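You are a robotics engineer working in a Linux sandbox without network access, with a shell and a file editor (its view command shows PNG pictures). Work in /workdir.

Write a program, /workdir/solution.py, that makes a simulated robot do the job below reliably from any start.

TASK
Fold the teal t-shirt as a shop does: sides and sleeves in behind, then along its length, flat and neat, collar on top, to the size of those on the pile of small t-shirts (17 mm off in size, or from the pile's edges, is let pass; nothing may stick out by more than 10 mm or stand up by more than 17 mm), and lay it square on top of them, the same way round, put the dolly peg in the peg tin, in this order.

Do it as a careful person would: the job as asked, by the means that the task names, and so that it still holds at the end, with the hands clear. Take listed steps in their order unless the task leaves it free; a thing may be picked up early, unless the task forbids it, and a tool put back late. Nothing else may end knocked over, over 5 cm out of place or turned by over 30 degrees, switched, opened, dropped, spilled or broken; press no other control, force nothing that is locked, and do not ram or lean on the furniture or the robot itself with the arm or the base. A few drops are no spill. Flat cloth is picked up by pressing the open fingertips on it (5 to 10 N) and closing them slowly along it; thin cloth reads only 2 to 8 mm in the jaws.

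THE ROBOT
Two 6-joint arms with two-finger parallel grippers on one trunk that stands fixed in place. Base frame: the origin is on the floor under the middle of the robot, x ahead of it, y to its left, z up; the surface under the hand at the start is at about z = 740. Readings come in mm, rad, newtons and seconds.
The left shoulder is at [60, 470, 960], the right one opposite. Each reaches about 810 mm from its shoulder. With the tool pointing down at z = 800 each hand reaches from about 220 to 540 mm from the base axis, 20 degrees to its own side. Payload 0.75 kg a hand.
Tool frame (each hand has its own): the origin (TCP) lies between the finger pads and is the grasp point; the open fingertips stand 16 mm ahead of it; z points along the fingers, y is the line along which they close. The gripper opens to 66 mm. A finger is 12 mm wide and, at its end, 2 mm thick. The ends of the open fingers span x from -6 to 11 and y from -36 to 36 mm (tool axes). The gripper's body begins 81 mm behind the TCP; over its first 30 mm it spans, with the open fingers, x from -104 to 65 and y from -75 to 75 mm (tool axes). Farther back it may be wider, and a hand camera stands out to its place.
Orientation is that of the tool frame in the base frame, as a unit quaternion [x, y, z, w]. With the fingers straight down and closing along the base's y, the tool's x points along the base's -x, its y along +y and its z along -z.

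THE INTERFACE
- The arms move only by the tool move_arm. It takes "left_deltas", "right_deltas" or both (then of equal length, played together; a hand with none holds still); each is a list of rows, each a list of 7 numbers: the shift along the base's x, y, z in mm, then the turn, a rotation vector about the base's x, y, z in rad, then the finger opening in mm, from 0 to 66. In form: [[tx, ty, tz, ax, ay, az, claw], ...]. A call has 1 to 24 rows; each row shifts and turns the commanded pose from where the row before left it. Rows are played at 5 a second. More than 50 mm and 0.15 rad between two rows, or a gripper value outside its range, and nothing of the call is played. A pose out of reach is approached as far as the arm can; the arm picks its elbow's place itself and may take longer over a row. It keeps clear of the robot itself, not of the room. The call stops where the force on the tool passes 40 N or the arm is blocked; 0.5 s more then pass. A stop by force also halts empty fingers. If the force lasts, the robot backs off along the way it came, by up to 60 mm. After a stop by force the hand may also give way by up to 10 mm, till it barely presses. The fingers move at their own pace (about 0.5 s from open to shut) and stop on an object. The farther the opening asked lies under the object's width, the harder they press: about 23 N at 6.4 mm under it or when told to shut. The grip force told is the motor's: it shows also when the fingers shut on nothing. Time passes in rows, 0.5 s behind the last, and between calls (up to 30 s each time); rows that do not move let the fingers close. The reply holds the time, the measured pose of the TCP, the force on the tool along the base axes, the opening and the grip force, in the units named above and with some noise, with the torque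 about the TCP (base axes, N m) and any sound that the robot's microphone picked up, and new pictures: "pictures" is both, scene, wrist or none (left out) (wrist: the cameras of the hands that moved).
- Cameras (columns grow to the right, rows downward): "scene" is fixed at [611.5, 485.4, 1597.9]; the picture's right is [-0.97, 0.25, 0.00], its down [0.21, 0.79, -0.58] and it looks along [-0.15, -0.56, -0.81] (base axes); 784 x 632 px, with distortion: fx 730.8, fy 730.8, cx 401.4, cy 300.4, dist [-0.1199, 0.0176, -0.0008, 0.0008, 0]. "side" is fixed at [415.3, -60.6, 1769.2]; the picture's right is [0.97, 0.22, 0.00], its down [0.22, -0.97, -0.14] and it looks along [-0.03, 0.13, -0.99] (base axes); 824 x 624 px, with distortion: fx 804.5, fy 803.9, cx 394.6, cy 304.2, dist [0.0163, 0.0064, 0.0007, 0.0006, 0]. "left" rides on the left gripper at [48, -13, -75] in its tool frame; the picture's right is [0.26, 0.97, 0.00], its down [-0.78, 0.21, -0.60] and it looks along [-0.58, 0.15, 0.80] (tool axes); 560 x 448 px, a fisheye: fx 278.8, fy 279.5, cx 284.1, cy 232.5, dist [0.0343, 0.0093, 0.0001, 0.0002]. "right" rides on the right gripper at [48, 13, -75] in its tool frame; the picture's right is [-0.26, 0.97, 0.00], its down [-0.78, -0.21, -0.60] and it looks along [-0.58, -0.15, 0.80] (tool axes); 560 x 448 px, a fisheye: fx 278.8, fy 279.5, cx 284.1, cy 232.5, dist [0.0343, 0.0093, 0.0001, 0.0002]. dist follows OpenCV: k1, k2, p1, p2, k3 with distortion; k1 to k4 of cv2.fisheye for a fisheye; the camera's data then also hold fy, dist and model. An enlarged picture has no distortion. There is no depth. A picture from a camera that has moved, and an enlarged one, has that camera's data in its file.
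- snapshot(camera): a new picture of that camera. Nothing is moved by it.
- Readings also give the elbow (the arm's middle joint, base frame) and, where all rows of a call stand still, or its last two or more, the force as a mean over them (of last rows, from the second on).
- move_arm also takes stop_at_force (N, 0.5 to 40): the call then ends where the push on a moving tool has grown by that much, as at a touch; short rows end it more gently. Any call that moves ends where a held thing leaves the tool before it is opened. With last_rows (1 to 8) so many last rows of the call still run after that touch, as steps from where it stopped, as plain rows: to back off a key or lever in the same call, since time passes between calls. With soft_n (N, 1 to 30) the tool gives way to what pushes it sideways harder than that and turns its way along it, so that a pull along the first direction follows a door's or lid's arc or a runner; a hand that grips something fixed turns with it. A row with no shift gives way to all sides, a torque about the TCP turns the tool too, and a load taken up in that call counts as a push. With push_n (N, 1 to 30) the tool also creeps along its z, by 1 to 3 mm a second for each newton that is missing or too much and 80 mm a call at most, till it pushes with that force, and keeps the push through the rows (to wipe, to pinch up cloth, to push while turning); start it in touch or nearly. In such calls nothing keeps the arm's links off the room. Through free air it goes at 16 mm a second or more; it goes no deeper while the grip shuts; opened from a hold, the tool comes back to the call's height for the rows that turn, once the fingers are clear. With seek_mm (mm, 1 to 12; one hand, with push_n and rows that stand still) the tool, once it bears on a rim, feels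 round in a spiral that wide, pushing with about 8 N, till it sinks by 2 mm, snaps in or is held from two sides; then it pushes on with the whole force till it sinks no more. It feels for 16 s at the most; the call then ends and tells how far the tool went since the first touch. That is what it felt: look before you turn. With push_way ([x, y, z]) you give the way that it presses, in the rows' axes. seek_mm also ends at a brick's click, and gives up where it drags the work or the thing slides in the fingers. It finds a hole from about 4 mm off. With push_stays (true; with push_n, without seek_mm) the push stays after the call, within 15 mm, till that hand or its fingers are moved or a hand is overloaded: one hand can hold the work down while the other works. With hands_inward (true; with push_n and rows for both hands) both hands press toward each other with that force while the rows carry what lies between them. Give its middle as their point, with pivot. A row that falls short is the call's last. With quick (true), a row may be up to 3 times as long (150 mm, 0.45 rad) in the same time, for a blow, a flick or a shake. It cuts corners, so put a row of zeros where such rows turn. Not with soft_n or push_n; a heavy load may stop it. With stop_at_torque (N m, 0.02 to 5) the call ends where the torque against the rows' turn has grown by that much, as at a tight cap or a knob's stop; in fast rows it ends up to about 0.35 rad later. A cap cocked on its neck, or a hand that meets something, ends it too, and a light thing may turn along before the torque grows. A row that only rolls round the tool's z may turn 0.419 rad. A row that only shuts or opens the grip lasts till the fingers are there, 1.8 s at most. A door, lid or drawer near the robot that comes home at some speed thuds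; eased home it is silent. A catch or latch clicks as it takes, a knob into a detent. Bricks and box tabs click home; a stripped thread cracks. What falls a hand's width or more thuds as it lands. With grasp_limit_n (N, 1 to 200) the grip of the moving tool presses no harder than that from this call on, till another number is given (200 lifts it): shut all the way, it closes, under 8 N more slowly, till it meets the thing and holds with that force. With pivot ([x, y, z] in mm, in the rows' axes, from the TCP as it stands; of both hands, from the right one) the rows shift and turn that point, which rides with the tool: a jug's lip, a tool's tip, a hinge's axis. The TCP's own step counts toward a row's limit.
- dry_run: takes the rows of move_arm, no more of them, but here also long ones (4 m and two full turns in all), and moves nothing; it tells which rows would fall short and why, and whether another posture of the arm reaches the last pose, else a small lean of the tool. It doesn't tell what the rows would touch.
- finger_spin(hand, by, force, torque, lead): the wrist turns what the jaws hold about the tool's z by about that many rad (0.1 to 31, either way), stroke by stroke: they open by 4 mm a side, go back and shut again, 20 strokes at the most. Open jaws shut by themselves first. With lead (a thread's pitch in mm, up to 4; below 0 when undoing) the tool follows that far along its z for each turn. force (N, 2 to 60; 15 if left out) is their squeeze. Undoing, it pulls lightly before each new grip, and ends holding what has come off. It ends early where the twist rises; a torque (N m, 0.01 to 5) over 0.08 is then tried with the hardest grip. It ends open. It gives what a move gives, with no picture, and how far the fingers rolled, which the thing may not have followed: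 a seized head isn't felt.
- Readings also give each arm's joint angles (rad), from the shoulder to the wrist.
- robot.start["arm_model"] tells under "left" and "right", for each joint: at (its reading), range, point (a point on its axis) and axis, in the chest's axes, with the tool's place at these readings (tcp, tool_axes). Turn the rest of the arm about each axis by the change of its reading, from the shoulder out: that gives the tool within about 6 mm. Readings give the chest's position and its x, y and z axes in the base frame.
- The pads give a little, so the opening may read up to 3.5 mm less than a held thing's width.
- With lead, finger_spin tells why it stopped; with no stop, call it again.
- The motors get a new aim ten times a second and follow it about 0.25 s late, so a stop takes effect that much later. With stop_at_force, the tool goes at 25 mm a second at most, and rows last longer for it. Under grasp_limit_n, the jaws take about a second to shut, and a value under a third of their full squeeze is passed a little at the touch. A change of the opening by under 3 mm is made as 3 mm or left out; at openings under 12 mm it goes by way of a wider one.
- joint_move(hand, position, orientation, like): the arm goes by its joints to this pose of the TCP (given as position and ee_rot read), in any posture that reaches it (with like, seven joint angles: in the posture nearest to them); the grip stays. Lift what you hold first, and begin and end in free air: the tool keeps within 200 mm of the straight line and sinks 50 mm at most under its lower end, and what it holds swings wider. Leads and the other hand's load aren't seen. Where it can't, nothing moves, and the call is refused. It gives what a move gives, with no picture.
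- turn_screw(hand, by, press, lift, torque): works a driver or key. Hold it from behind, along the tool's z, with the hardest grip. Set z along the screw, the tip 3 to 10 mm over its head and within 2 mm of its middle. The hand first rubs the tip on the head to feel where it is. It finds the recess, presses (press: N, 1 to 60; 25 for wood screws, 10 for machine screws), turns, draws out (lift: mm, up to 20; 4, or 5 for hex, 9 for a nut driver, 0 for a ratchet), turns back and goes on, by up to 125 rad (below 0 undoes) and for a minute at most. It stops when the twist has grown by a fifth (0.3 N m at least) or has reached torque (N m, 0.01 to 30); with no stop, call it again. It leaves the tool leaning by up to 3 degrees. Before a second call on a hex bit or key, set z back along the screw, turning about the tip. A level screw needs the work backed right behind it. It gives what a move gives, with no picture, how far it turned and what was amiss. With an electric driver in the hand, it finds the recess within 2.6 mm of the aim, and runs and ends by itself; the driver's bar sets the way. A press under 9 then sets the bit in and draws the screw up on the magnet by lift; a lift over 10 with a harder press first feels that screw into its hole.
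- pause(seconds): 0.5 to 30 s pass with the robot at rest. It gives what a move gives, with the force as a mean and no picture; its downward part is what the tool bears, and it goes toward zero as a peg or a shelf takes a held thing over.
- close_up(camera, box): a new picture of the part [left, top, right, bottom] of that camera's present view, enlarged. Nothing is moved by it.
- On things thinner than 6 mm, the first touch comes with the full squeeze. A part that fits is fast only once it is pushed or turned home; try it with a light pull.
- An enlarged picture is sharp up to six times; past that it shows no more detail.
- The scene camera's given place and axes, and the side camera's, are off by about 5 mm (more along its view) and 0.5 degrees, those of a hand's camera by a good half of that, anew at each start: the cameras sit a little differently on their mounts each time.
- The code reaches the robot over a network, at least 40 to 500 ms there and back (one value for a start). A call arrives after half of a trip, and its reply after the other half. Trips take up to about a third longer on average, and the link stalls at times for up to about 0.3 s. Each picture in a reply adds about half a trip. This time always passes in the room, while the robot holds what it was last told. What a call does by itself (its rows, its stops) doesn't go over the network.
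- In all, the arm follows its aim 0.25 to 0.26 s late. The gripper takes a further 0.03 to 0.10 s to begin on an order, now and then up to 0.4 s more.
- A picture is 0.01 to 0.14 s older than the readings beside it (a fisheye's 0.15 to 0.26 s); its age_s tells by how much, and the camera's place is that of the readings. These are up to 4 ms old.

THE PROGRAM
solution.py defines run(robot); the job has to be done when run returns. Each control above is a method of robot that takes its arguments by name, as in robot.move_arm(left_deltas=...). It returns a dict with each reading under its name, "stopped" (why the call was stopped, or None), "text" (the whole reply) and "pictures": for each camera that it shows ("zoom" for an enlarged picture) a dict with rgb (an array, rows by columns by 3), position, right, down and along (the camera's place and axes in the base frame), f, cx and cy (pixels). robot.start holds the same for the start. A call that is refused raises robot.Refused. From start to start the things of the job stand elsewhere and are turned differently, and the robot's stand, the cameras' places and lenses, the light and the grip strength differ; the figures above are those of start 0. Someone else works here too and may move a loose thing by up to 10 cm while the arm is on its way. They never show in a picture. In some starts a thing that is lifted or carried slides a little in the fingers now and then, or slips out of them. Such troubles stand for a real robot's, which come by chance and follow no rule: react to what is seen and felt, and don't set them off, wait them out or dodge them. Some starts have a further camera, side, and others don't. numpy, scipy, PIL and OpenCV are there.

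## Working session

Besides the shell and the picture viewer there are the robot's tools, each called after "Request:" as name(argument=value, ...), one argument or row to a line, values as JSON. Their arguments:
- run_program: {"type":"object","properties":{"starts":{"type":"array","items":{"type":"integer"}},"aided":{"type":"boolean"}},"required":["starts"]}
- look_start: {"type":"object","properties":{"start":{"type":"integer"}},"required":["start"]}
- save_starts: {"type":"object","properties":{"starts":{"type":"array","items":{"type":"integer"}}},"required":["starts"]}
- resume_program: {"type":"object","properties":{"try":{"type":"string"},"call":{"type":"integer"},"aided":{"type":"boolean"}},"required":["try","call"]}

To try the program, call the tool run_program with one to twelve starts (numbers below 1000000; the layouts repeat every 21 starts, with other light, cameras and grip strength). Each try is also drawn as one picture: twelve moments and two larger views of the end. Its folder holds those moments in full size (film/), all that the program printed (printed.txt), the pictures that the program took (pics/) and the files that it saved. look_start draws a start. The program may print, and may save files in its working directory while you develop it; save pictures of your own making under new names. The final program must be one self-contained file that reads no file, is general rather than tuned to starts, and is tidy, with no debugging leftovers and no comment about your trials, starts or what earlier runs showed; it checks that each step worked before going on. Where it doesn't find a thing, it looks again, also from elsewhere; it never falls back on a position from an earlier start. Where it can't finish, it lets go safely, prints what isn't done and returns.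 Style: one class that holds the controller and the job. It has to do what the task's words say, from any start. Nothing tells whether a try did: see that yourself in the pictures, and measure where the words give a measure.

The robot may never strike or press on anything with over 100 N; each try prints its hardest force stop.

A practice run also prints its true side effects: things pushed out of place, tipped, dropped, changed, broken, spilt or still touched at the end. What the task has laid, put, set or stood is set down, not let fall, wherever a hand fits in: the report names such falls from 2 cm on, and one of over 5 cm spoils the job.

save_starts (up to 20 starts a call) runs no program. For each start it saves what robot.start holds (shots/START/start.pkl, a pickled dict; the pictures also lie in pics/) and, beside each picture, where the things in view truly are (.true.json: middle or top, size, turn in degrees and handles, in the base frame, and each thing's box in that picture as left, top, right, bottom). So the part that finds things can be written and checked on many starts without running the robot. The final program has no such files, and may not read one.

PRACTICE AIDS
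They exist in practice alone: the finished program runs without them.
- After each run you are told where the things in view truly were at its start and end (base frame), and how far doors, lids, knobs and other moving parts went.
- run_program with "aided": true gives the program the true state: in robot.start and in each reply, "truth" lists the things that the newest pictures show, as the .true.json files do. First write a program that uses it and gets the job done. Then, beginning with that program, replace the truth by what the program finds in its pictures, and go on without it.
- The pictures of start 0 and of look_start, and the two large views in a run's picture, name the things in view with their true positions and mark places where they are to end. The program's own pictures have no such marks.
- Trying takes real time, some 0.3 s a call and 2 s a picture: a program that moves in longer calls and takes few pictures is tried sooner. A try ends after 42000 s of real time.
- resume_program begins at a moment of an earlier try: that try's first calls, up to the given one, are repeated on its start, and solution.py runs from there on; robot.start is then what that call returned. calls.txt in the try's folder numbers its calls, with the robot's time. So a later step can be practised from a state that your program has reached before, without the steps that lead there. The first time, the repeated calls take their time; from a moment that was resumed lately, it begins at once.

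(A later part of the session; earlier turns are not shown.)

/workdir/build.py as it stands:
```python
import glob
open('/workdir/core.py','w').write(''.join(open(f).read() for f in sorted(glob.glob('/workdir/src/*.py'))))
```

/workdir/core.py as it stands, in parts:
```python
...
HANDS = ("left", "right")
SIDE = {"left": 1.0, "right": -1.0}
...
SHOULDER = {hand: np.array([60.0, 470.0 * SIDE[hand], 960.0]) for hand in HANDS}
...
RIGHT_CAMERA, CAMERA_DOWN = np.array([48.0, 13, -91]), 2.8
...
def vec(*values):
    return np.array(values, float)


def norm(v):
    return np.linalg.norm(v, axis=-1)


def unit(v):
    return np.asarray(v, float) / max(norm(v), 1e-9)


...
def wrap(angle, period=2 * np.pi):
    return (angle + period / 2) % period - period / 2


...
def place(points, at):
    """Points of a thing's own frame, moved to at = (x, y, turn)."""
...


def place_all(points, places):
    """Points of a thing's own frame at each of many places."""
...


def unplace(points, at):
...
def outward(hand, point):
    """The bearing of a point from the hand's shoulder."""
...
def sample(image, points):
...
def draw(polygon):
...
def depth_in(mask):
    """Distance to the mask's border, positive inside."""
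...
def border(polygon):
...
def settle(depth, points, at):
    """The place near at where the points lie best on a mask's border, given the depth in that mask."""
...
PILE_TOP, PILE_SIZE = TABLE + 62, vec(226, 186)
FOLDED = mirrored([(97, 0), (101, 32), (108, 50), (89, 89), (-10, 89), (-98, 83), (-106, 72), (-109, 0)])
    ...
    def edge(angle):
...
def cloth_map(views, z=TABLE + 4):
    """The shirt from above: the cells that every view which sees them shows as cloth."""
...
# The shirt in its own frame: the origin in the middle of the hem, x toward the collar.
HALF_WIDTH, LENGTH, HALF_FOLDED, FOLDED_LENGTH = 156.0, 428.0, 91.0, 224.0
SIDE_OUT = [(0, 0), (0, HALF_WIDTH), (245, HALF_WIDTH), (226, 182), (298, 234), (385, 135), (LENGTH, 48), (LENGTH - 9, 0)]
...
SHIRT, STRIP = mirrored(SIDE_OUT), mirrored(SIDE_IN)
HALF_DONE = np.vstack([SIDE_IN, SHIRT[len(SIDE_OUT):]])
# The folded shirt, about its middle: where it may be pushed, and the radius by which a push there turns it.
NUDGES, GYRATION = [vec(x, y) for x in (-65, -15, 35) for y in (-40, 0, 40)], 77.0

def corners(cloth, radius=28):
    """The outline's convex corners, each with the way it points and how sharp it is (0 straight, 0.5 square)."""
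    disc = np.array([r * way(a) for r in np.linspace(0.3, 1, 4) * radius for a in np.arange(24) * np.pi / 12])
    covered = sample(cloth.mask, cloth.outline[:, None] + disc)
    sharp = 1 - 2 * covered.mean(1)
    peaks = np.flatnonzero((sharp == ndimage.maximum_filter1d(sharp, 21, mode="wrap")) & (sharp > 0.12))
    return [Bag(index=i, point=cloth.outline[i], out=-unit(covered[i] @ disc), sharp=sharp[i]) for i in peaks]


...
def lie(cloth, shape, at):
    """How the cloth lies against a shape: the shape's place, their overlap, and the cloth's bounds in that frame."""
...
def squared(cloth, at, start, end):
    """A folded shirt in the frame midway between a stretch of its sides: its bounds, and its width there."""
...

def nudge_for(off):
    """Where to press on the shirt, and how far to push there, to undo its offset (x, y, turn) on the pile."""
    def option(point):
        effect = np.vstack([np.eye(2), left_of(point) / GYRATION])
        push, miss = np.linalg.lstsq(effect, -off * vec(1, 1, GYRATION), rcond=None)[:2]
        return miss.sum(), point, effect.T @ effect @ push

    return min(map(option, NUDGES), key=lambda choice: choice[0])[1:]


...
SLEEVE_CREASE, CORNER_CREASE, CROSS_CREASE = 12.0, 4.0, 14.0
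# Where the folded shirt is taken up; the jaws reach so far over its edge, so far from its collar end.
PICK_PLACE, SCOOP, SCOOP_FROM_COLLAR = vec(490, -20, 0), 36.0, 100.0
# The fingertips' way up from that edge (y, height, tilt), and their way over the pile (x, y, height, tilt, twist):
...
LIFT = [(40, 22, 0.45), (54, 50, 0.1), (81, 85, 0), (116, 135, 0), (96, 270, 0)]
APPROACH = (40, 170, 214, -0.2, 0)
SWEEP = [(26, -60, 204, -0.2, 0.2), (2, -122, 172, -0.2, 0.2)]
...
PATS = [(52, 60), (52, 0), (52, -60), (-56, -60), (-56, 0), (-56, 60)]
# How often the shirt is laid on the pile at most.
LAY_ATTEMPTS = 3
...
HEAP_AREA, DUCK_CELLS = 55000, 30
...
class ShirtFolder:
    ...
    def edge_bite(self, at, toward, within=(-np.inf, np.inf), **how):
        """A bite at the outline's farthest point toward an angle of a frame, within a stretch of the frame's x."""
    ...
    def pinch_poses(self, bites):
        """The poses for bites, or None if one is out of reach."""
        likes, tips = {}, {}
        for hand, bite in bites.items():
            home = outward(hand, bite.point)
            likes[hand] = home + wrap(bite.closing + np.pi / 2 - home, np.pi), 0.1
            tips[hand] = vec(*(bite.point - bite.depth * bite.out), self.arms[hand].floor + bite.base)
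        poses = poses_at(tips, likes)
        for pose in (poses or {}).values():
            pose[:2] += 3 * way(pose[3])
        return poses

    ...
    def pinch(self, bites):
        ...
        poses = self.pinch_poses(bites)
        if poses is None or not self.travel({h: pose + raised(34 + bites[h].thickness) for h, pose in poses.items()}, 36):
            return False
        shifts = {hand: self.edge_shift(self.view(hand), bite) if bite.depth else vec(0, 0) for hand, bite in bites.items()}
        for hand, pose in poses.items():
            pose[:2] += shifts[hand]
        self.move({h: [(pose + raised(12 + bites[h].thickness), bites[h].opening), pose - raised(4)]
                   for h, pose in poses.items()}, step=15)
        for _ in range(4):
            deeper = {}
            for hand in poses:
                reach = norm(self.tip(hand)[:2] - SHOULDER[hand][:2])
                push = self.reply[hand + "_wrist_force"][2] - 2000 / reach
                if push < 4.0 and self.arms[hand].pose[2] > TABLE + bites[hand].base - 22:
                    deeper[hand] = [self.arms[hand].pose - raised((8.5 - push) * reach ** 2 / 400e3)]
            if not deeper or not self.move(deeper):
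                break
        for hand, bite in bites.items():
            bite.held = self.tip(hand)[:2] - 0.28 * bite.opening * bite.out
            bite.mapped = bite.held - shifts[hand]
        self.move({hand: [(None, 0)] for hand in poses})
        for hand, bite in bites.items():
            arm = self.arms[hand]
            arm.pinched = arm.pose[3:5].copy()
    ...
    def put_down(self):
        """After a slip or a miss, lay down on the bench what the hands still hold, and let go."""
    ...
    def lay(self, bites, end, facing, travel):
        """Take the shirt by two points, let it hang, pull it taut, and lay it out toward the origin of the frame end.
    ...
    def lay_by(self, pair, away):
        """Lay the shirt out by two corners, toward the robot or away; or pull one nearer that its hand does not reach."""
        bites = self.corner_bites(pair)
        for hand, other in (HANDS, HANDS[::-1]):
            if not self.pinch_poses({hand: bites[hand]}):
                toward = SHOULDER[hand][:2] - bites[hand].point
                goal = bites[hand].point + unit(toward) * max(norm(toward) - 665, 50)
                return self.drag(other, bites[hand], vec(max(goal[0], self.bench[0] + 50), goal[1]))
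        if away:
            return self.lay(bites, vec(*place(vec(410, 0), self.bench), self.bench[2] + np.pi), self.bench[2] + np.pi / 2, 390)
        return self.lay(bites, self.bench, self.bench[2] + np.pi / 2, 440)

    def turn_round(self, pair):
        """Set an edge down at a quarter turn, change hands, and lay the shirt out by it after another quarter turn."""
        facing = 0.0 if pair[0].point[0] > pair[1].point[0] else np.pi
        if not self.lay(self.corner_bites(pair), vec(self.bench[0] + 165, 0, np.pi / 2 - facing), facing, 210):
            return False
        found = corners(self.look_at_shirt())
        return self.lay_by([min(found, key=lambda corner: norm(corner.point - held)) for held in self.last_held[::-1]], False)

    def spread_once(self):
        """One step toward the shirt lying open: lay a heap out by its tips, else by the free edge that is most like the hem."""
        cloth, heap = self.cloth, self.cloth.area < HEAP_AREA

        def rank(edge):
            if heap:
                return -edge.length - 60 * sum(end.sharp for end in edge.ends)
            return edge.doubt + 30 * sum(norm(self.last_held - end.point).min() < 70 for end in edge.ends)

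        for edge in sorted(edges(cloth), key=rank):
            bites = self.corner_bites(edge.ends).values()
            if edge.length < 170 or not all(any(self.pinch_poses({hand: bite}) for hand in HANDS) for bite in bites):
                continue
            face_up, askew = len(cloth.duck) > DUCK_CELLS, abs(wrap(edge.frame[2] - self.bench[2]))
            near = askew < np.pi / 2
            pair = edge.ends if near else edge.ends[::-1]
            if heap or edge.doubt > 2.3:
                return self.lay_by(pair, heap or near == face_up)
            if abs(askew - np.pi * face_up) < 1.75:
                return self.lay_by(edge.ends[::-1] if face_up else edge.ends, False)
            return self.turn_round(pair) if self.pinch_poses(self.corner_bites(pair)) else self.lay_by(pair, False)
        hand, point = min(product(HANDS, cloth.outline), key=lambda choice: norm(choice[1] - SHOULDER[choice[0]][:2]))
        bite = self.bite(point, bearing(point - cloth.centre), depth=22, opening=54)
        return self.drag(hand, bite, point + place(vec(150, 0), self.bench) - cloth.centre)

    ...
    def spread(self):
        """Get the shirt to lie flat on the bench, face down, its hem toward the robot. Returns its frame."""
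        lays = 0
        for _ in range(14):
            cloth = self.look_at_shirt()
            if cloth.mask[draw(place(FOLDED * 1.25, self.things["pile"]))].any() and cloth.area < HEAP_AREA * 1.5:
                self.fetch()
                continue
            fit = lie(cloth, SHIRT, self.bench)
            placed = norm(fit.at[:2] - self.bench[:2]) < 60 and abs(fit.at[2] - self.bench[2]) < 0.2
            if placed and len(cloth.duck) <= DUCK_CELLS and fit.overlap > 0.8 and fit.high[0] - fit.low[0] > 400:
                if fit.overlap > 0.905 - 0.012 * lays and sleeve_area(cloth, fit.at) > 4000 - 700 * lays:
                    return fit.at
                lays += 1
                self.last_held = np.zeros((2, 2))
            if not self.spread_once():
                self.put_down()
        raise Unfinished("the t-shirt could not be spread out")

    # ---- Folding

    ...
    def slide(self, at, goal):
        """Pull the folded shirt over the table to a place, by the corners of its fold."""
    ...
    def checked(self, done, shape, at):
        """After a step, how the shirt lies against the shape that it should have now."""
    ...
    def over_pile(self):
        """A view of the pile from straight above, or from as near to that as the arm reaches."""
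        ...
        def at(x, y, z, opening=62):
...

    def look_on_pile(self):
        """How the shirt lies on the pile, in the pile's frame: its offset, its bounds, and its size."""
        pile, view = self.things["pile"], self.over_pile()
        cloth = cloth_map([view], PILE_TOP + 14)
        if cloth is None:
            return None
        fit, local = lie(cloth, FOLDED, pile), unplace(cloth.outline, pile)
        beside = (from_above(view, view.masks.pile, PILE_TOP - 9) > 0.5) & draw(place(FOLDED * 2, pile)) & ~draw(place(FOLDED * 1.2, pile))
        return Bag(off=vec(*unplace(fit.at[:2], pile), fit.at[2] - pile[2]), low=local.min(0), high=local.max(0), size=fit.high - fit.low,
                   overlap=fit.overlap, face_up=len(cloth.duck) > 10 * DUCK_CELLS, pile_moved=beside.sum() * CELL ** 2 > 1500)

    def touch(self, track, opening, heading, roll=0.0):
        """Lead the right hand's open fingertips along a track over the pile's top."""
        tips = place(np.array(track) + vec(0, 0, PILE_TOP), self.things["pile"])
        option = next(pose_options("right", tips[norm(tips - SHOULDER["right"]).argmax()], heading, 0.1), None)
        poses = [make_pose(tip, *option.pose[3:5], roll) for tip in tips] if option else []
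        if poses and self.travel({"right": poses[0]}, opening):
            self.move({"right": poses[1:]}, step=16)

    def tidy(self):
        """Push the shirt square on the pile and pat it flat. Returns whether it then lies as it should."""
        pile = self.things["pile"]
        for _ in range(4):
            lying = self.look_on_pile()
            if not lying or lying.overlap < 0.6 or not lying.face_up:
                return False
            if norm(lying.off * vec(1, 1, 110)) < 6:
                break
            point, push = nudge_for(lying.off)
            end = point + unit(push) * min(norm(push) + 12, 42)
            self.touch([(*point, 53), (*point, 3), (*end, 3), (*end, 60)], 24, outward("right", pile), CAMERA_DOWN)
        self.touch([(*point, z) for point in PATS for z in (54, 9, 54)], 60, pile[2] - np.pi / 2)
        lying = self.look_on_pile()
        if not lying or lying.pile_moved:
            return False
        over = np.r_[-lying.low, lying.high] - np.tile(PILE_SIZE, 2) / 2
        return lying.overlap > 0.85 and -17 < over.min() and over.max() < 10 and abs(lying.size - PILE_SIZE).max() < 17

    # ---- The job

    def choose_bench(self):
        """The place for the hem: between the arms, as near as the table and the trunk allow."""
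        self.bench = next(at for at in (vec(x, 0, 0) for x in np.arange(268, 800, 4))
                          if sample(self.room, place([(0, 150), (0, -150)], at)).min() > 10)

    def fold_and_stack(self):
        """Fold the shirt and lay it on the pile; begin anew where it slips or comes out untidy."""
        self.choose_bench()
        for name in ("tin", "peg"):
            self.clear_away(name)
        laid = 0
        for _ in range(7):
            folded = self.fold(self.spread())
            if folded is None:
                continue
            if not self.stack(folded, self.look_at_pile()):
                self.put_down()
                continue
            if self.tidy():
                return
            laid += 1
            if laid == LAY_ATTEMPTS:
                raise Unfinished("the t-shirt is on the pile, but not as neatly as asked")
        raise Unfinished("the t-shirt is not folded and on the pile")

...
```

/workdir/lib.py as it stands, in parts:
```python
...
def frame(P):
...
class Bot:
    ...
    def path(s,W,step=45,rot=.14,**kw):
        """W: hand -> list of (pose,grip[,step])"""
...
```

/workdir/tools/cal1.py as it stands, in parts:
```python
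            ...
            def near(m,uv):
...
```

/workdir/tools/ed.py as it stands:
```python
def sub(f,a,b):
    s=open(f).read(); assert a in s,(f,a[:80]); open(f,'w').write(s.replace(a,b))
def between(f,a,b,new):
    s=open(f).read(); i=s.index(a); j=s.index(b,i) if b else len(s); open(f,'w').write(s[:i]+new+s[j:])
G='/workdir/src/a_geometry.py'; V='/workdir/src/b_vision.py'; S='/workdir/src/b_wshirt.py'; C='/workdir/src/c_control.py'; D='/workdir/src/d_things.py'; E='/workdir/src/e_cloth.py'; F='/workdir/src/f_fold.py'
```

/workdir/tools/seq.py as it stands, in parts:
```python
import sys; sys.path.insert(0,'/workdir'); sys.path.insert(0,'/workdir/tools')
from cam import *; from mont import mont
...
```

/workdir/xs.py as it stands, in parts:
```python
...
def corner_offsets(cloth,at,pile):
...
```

View /workdir/a.png

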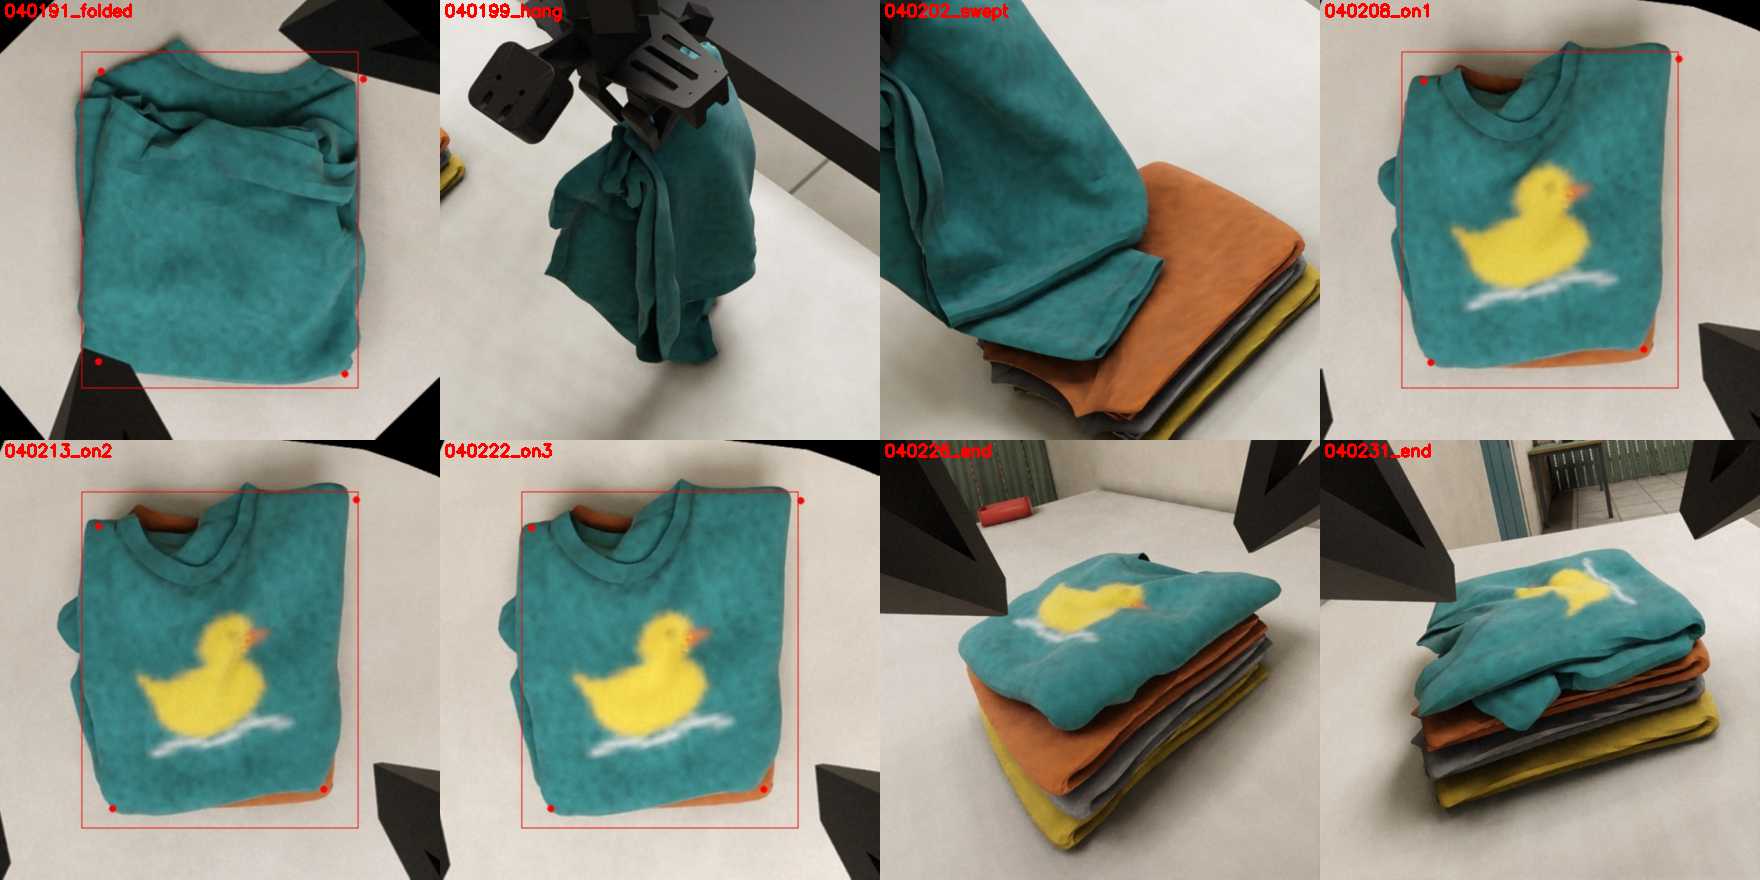

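```bash
cd /workdir && cp -r src src_old41 && grep -n "place_all\|NUDGES\|nudge_for\|PICK_PLACE" src/*.py | cut -c1-110; cat > /tmp/e.py <<'EOF'
import sys; sys.path.insert(0,'/workdir/tools')
from ed import *
sub(S,'91.0, 224.0','91.0, 231.0')
between(S,'# The folded shirt, about its middle','\n\n\ndef corners','QUARTERS = np.array([(1, 1), (1, -1), (-1, -1), (-1, 1)], float)')
between(S,'def nudge_for',None,'''def corner_offsets(cloth, at, goal):
    """How far the folded shirt's corners lie from their places at a goal, its size apart; each half is fitted by itself."""
    rim, offsets = border(FOLDED), []
    for quarter in QUARTERS:
        middle, corner = vec(55 * quarter[0], 0), quarter * vec(90, 80)
        half = settle(cloth.depth, rim[rim[:, 0] * quarter[0] > 15] - middle, vec(*place(middle, at), at[2]))
        offsets.append(unplace(place(corner - middle, half), goal) - corner)
    return offsets - QUARTERS * (QUARTERS * offsets).mean(0)


def smoothing_stroke(offsets):
    """Start and end of a stroke that draws out the corner which falls most short of its place; None if none does."""
    short = np.maximum(-offsets * QUARTERS, 0)
    worst = norm(short).argmax()
    if norm(short[worst]) < 5.5:
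        return None
    pull = 0.6 * short[worst] * QUARTERS[worst] - 0.4 * offsets[worst]
    length = min(1.2 * norm(pull) + 13, 48)
    end = QUARTERS[worst] * vec(62, 50) + unit(pull) * min(length / 2, 20)
    return end - length * unit(pull), end


''')
sub(C,'''# Where the folded shirt is taken up; the jaws reach so far over its edge, so far from its collar end.
PICK_PLACE, SCOOP, SCOOP_FROM_COLLAR = vec(490, -20, 0), 36.0, 100.0''','''# How far ahead the folded shirt is taken up; the jaws reach so far over its edge, so far from its collar end.
PICK_DISTANCE, SCOOP, SCOOP_FROM_COLLAR = 490.0, 36.0, 104.0''')
between(C,'APPROACH = ','# How often','''APPROACH = (0, 170, 214, -0.2, 0)
SWEEP = [(-9, -60, 204, -0.2, 0.11), (-15, -122, 172, -0.2, 0.11)]
LAY_BACK = [(-5, -104, 130, -0.4, 0.11), (6, -45, 99, -0.9, 0.04), (3, 20, 58, -1.2, -0.04), (0, 59, 15, -1.25, -0.06),
            (0, 49, 13, -1.25, -0.06)]
# Where the shirt on the pile is patted flat.
PATS = [(x, side * y) for x, side in ((66, 1), (-2, -1), (-72, 1)) for y in (70, 35, 0, -35, -70)]
''')
sub(E,'''        """The poses for bites, or None if one is out of reach."""
        likes, tips = {}, {}
        for hand, bite in bites.items():
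''','''        """The poses for bites, or None if one is out of reach or too near the pile."""
        likes, tips = {}, {}
        for hand, bite in bites.items():
            if not bite.base and (abs(unplace(bite.point, self.things["pile"])) < PILE_SIZE / 2 + 15).all():
                return None
''')
sub(E,'''                lays += 1
                self.last_held = np.zeros((2, 2))
            if not self.spread_once():
                self.put_down()
''','''                lays += 1
                done = self.lay({hand: self.edge_bite(fit.at, SIDE[hand] * 2.36, (-50, 60)) for hand in HANDS}, self.bench, np.pi / 2, 440)
            else:
                done = self.spread_once()
            if not done:
                self.put_down()
''')
sub(E,'''            return self.lay(bites, vec(*place(vec(410, 0), self.bench), self.bench[2] + np.pi), self.bench[2] + np.pi / 2, 390)
        return self.lay(bites, self.bench, self.bench[2] + np.pi / 2, 440)''','''            return self.lay(bites, self.bench + vec(410, 0, np.pi), np.pi / 2, 390)
        return self.lay(bites, self.bench, np.pi / 2, 440)''')
sub(E,'vec(self.bench[0] + 165, 0, np.pi / 2 - facing)','self.bench + vec(165, 0, np.pi / 2 - facing)')
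sub(E,'abs(wrap(edge.frame[2] - self.bench[2]))','abs(wrap(edge.frame[2]))')
sub(E,'abs(fit.at[2] - self.bench[2]) < 0.2','abs(fit.at[2]) < 0.2')
sub(F,'''        for _ in range(4):
            if fit.overlap < 0.65:
                return None
            if norm(fit.at[:2] - PICK_PLACE[:2]) < 35:
                return squared(self.cloth, fit.at, -85, 65)
            done = self.slide(fit.at, PICK_PLACE)
            fit = self.checked(done, FOLDED, PICK_PLACE if done else fit.at)
''','''        near = vec(PICK_DISTANCE, self.bench[1] - 20, 0)
        for _ in range(4):
            if fit.overlap < 0.65:
                return None
            if norm(fit.at[:2] - near[:2]) < 35:
                return squared(self.cloth, fit.at, -85, 65)
            done = self.slide(fit.at, near)
            fit = self.checked(done, FOLDED, near if done else fit.at)
''')
sub(F,'at(-89,','at(-92,')
between(F,'    def look_on_pile','    def touch','''    def look_on_pile(self):
        """How the shirt lies on the pile, in the pile's frame; None if it is not there, or not face up."""
        pile, view = self.things["pile"], self.over_pile()
        cloth = cloth_map([view], PILE_TOP + 14)
        fit = cloth and lie(cloth, FOLDED, pile)
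        if not fit or fit.overlap < 0.6 or len(cloth.duck) < 10 * DUCK_CELLS:
            return None
        local = unplace(cloth.outline, pile)
        return Bag(corners=corner_offsets(cloth, fit.at, pile), overlap=fit.overlap, size=fit.high - fit.low,
                   over=np.r_[-local.min(0), local.max(0)] - np.tile(PILE_SIZE, 2) / 2)

''')
between(F,'    def tidy','    # ---- The job','''    def tidy(self):
        """Stroke the shirt's corners to those of the pile, and pat it flat. Returns how it lies then."""
        pile = self.things["pile"]
        for _ in range(6):
            lying = self.look_on_pile()
            if not lying:
                return None
            stroke = smoothing_stroke(lying.corners)
            if not stroke:
                break
            start, end = stroke
            self.touch([(*start, 53), (*start, 3), (*end, 3), (*end, 60)], 24, outward("right", pile), CAMERA_DOWN)
        self.touch([(*point, z) for point in PATS for z in (50, 7, 50)], 36, pile[2] - np.pi / 2)
        return self.look_on_pile()

    def made_neat(self):
        """Tidy the shirt on the pile, twice if need be. Returns whether its shape, size and edges are then the pile's."""
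        for _ in range(2):
            lying = self.tidy()
            if not lying:
                return False
            if lying.overlap > 0.87 and -16 < lying.over.min() and lying.over.max() < 10 and abs(lying.size - PILE_SIZE).max() < 15:
                return True
        return False

''')
between(F,'    def choose_bench','    def fold_and_stack','''    def choose_bench(self):
        """The place for the hem: best within reach of both hands, with the shirt on the table and clear of the pile."""
        places = np.array(list(product(np.arange(268.0, 600, 4), np.arange(-200, 201, 4), [0])))
        room = np.minimum(self.room - 10, -depth_in(draw(place(FOLDED, self.things["pile"]))) - 35)
        lack = np.maximum(-sample(room, place_all(border(SHIRT), places)).min(1), 0)
        reach = np.max([norm(places[:, :2] + vec(300, 0) - SHOULDER[hand][:2]) for hand in HANDS], axis=0)
        self.bench = places[(reach + 10 * lack).argmin()]

''')
sub(F,'if self.tidy():','if self.made_neat():')
EOF
python /tmp/e.py && python build.py && rm -f a.png && python tools/bench.py; grep -h '!!' runs/040*/out.txt | grep -v "^$" | sed 's/[0-9.]\+/N/g' | cut -c1-170 | sort | uniq -c | sort -rn
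```

```text
src/a_geometry.py:91:def place_all(points, places):
src/b_wshirt.py:8:NUDGES, GYRATION = [vec(x, y) for x in (-65, -15, 35) for y in (-40, 0, 40)], 77.0
src/b_wshirt.py:72:def nudge_for(off):
src/b_wshirt.py:79:    return min(map(option, NUDGES), key=lambda choice: choice[0])[1:]
src/c_control.py:20:PICK_PLACE, SCOOP, SCOOP_FROM_COLLAR = vec(490, -20, 0), 36.0, 100.0
src/f_fold.py:81:            if norm(fit.at[:2] - PICK_PLACE[:2]) < 35:
src/f_fold.py:83:            done = self.slide(fit.at, PICK_PLACE)
src/f_fold.py:84:            fit = self.checked(done, FOLDED, PICK_PLACE if done else fit.at)
src/f_fold.py:188:            point, push = nudge_for(lying.off)
0 [292.   0.   0.] pile gap 183.0 room 11.0 0.2
1 [268.   0.   0.] pile gap 389.0 room 13.0 0.1
2 [268.   0.   0.] pile gap 440.0 room 36.0 0.1
3 [292.   0.   0.] pile gap 293.0 room 10.0 0.1
4 [268.   0.   0.] pile gap 243.0 room 43.0 0.1
5 [268.   0.   0.] pile gap 321.0 room 40.0 0.1
6 [268.   0.   0.] pile gap 179.0 room 43.0 0.1
7 [280.   0.   0.] pile gap 272.0 room 13.0 0.1
8 [284.   0.   0.] pile gap 361.0 room 11.0 0.1
9 [268.   0.   0.] pile gap 309.0 room 40.0 0.1
10 [268.   0.   0.] pile gap 303.0 room 39.0 0.1
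11 [268.   0.   0.] pile gap 333.0 room 45.0 0.1
12 [268.   0.   0.] pile gap 220.0 room 36.0 0.1
13 [316.  88.   0.] pile gap 63.0 room 10.0 0.1
14 [268.   0.   0.] pile gap 308.0 room 42.0 0.1
15 [268.   0.   0.] pile gap 259.0 room 42.0 0.1
16 [268.   0.   0.] pile gap 419.0 room 35.0 0.1
17 [288.   0.   0.] pile gap 267.0 room 13.0 0.1
18 [268.   0.   0.] pile gap 316.0 room 40.0 0.1
19 [268.   0.   0.] pile gap 165.0 room 49.0 0.1
20 [268.   0.   0.] pile gap 402.0 room 38.0 0.1
     10     !! ["right hand out of reach, approached as far as the arm can: row N (row N: the arm can't take that pose from this posture; short by N mm and N rad)"]
      5     !! ['right hand out of reach, approached as far as the arm can: row N (row N: joint N at its end (N is at the shoulder); short by N mm and N rad)']
      4     !! ['left hand out of reach, approached as far as the arm can: row N (row N: the arm would meet the other arm; short by N mm and N rad)']
      3     !! ['stopped in row N (right hand): the force on the tool passed its limit at N N (the readings are from after the stop); the commanded pose is now the measured one']
      3     !! ["left hand out of reach, approached as far as the arm can: row N (row N: the arm would meet the robot's body; short by N mm and N rad)"]
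      2     !! ["left hand out of reach, approached as far as the arm can: row N (row N: the arm can't take that pose from this posture; short by N mm and N rad)"]
      1     !! ['right hand out of reach, approached as far as the arm can: row N (row N: the arm would meet the other arm; short by N mm and N rad)']
```

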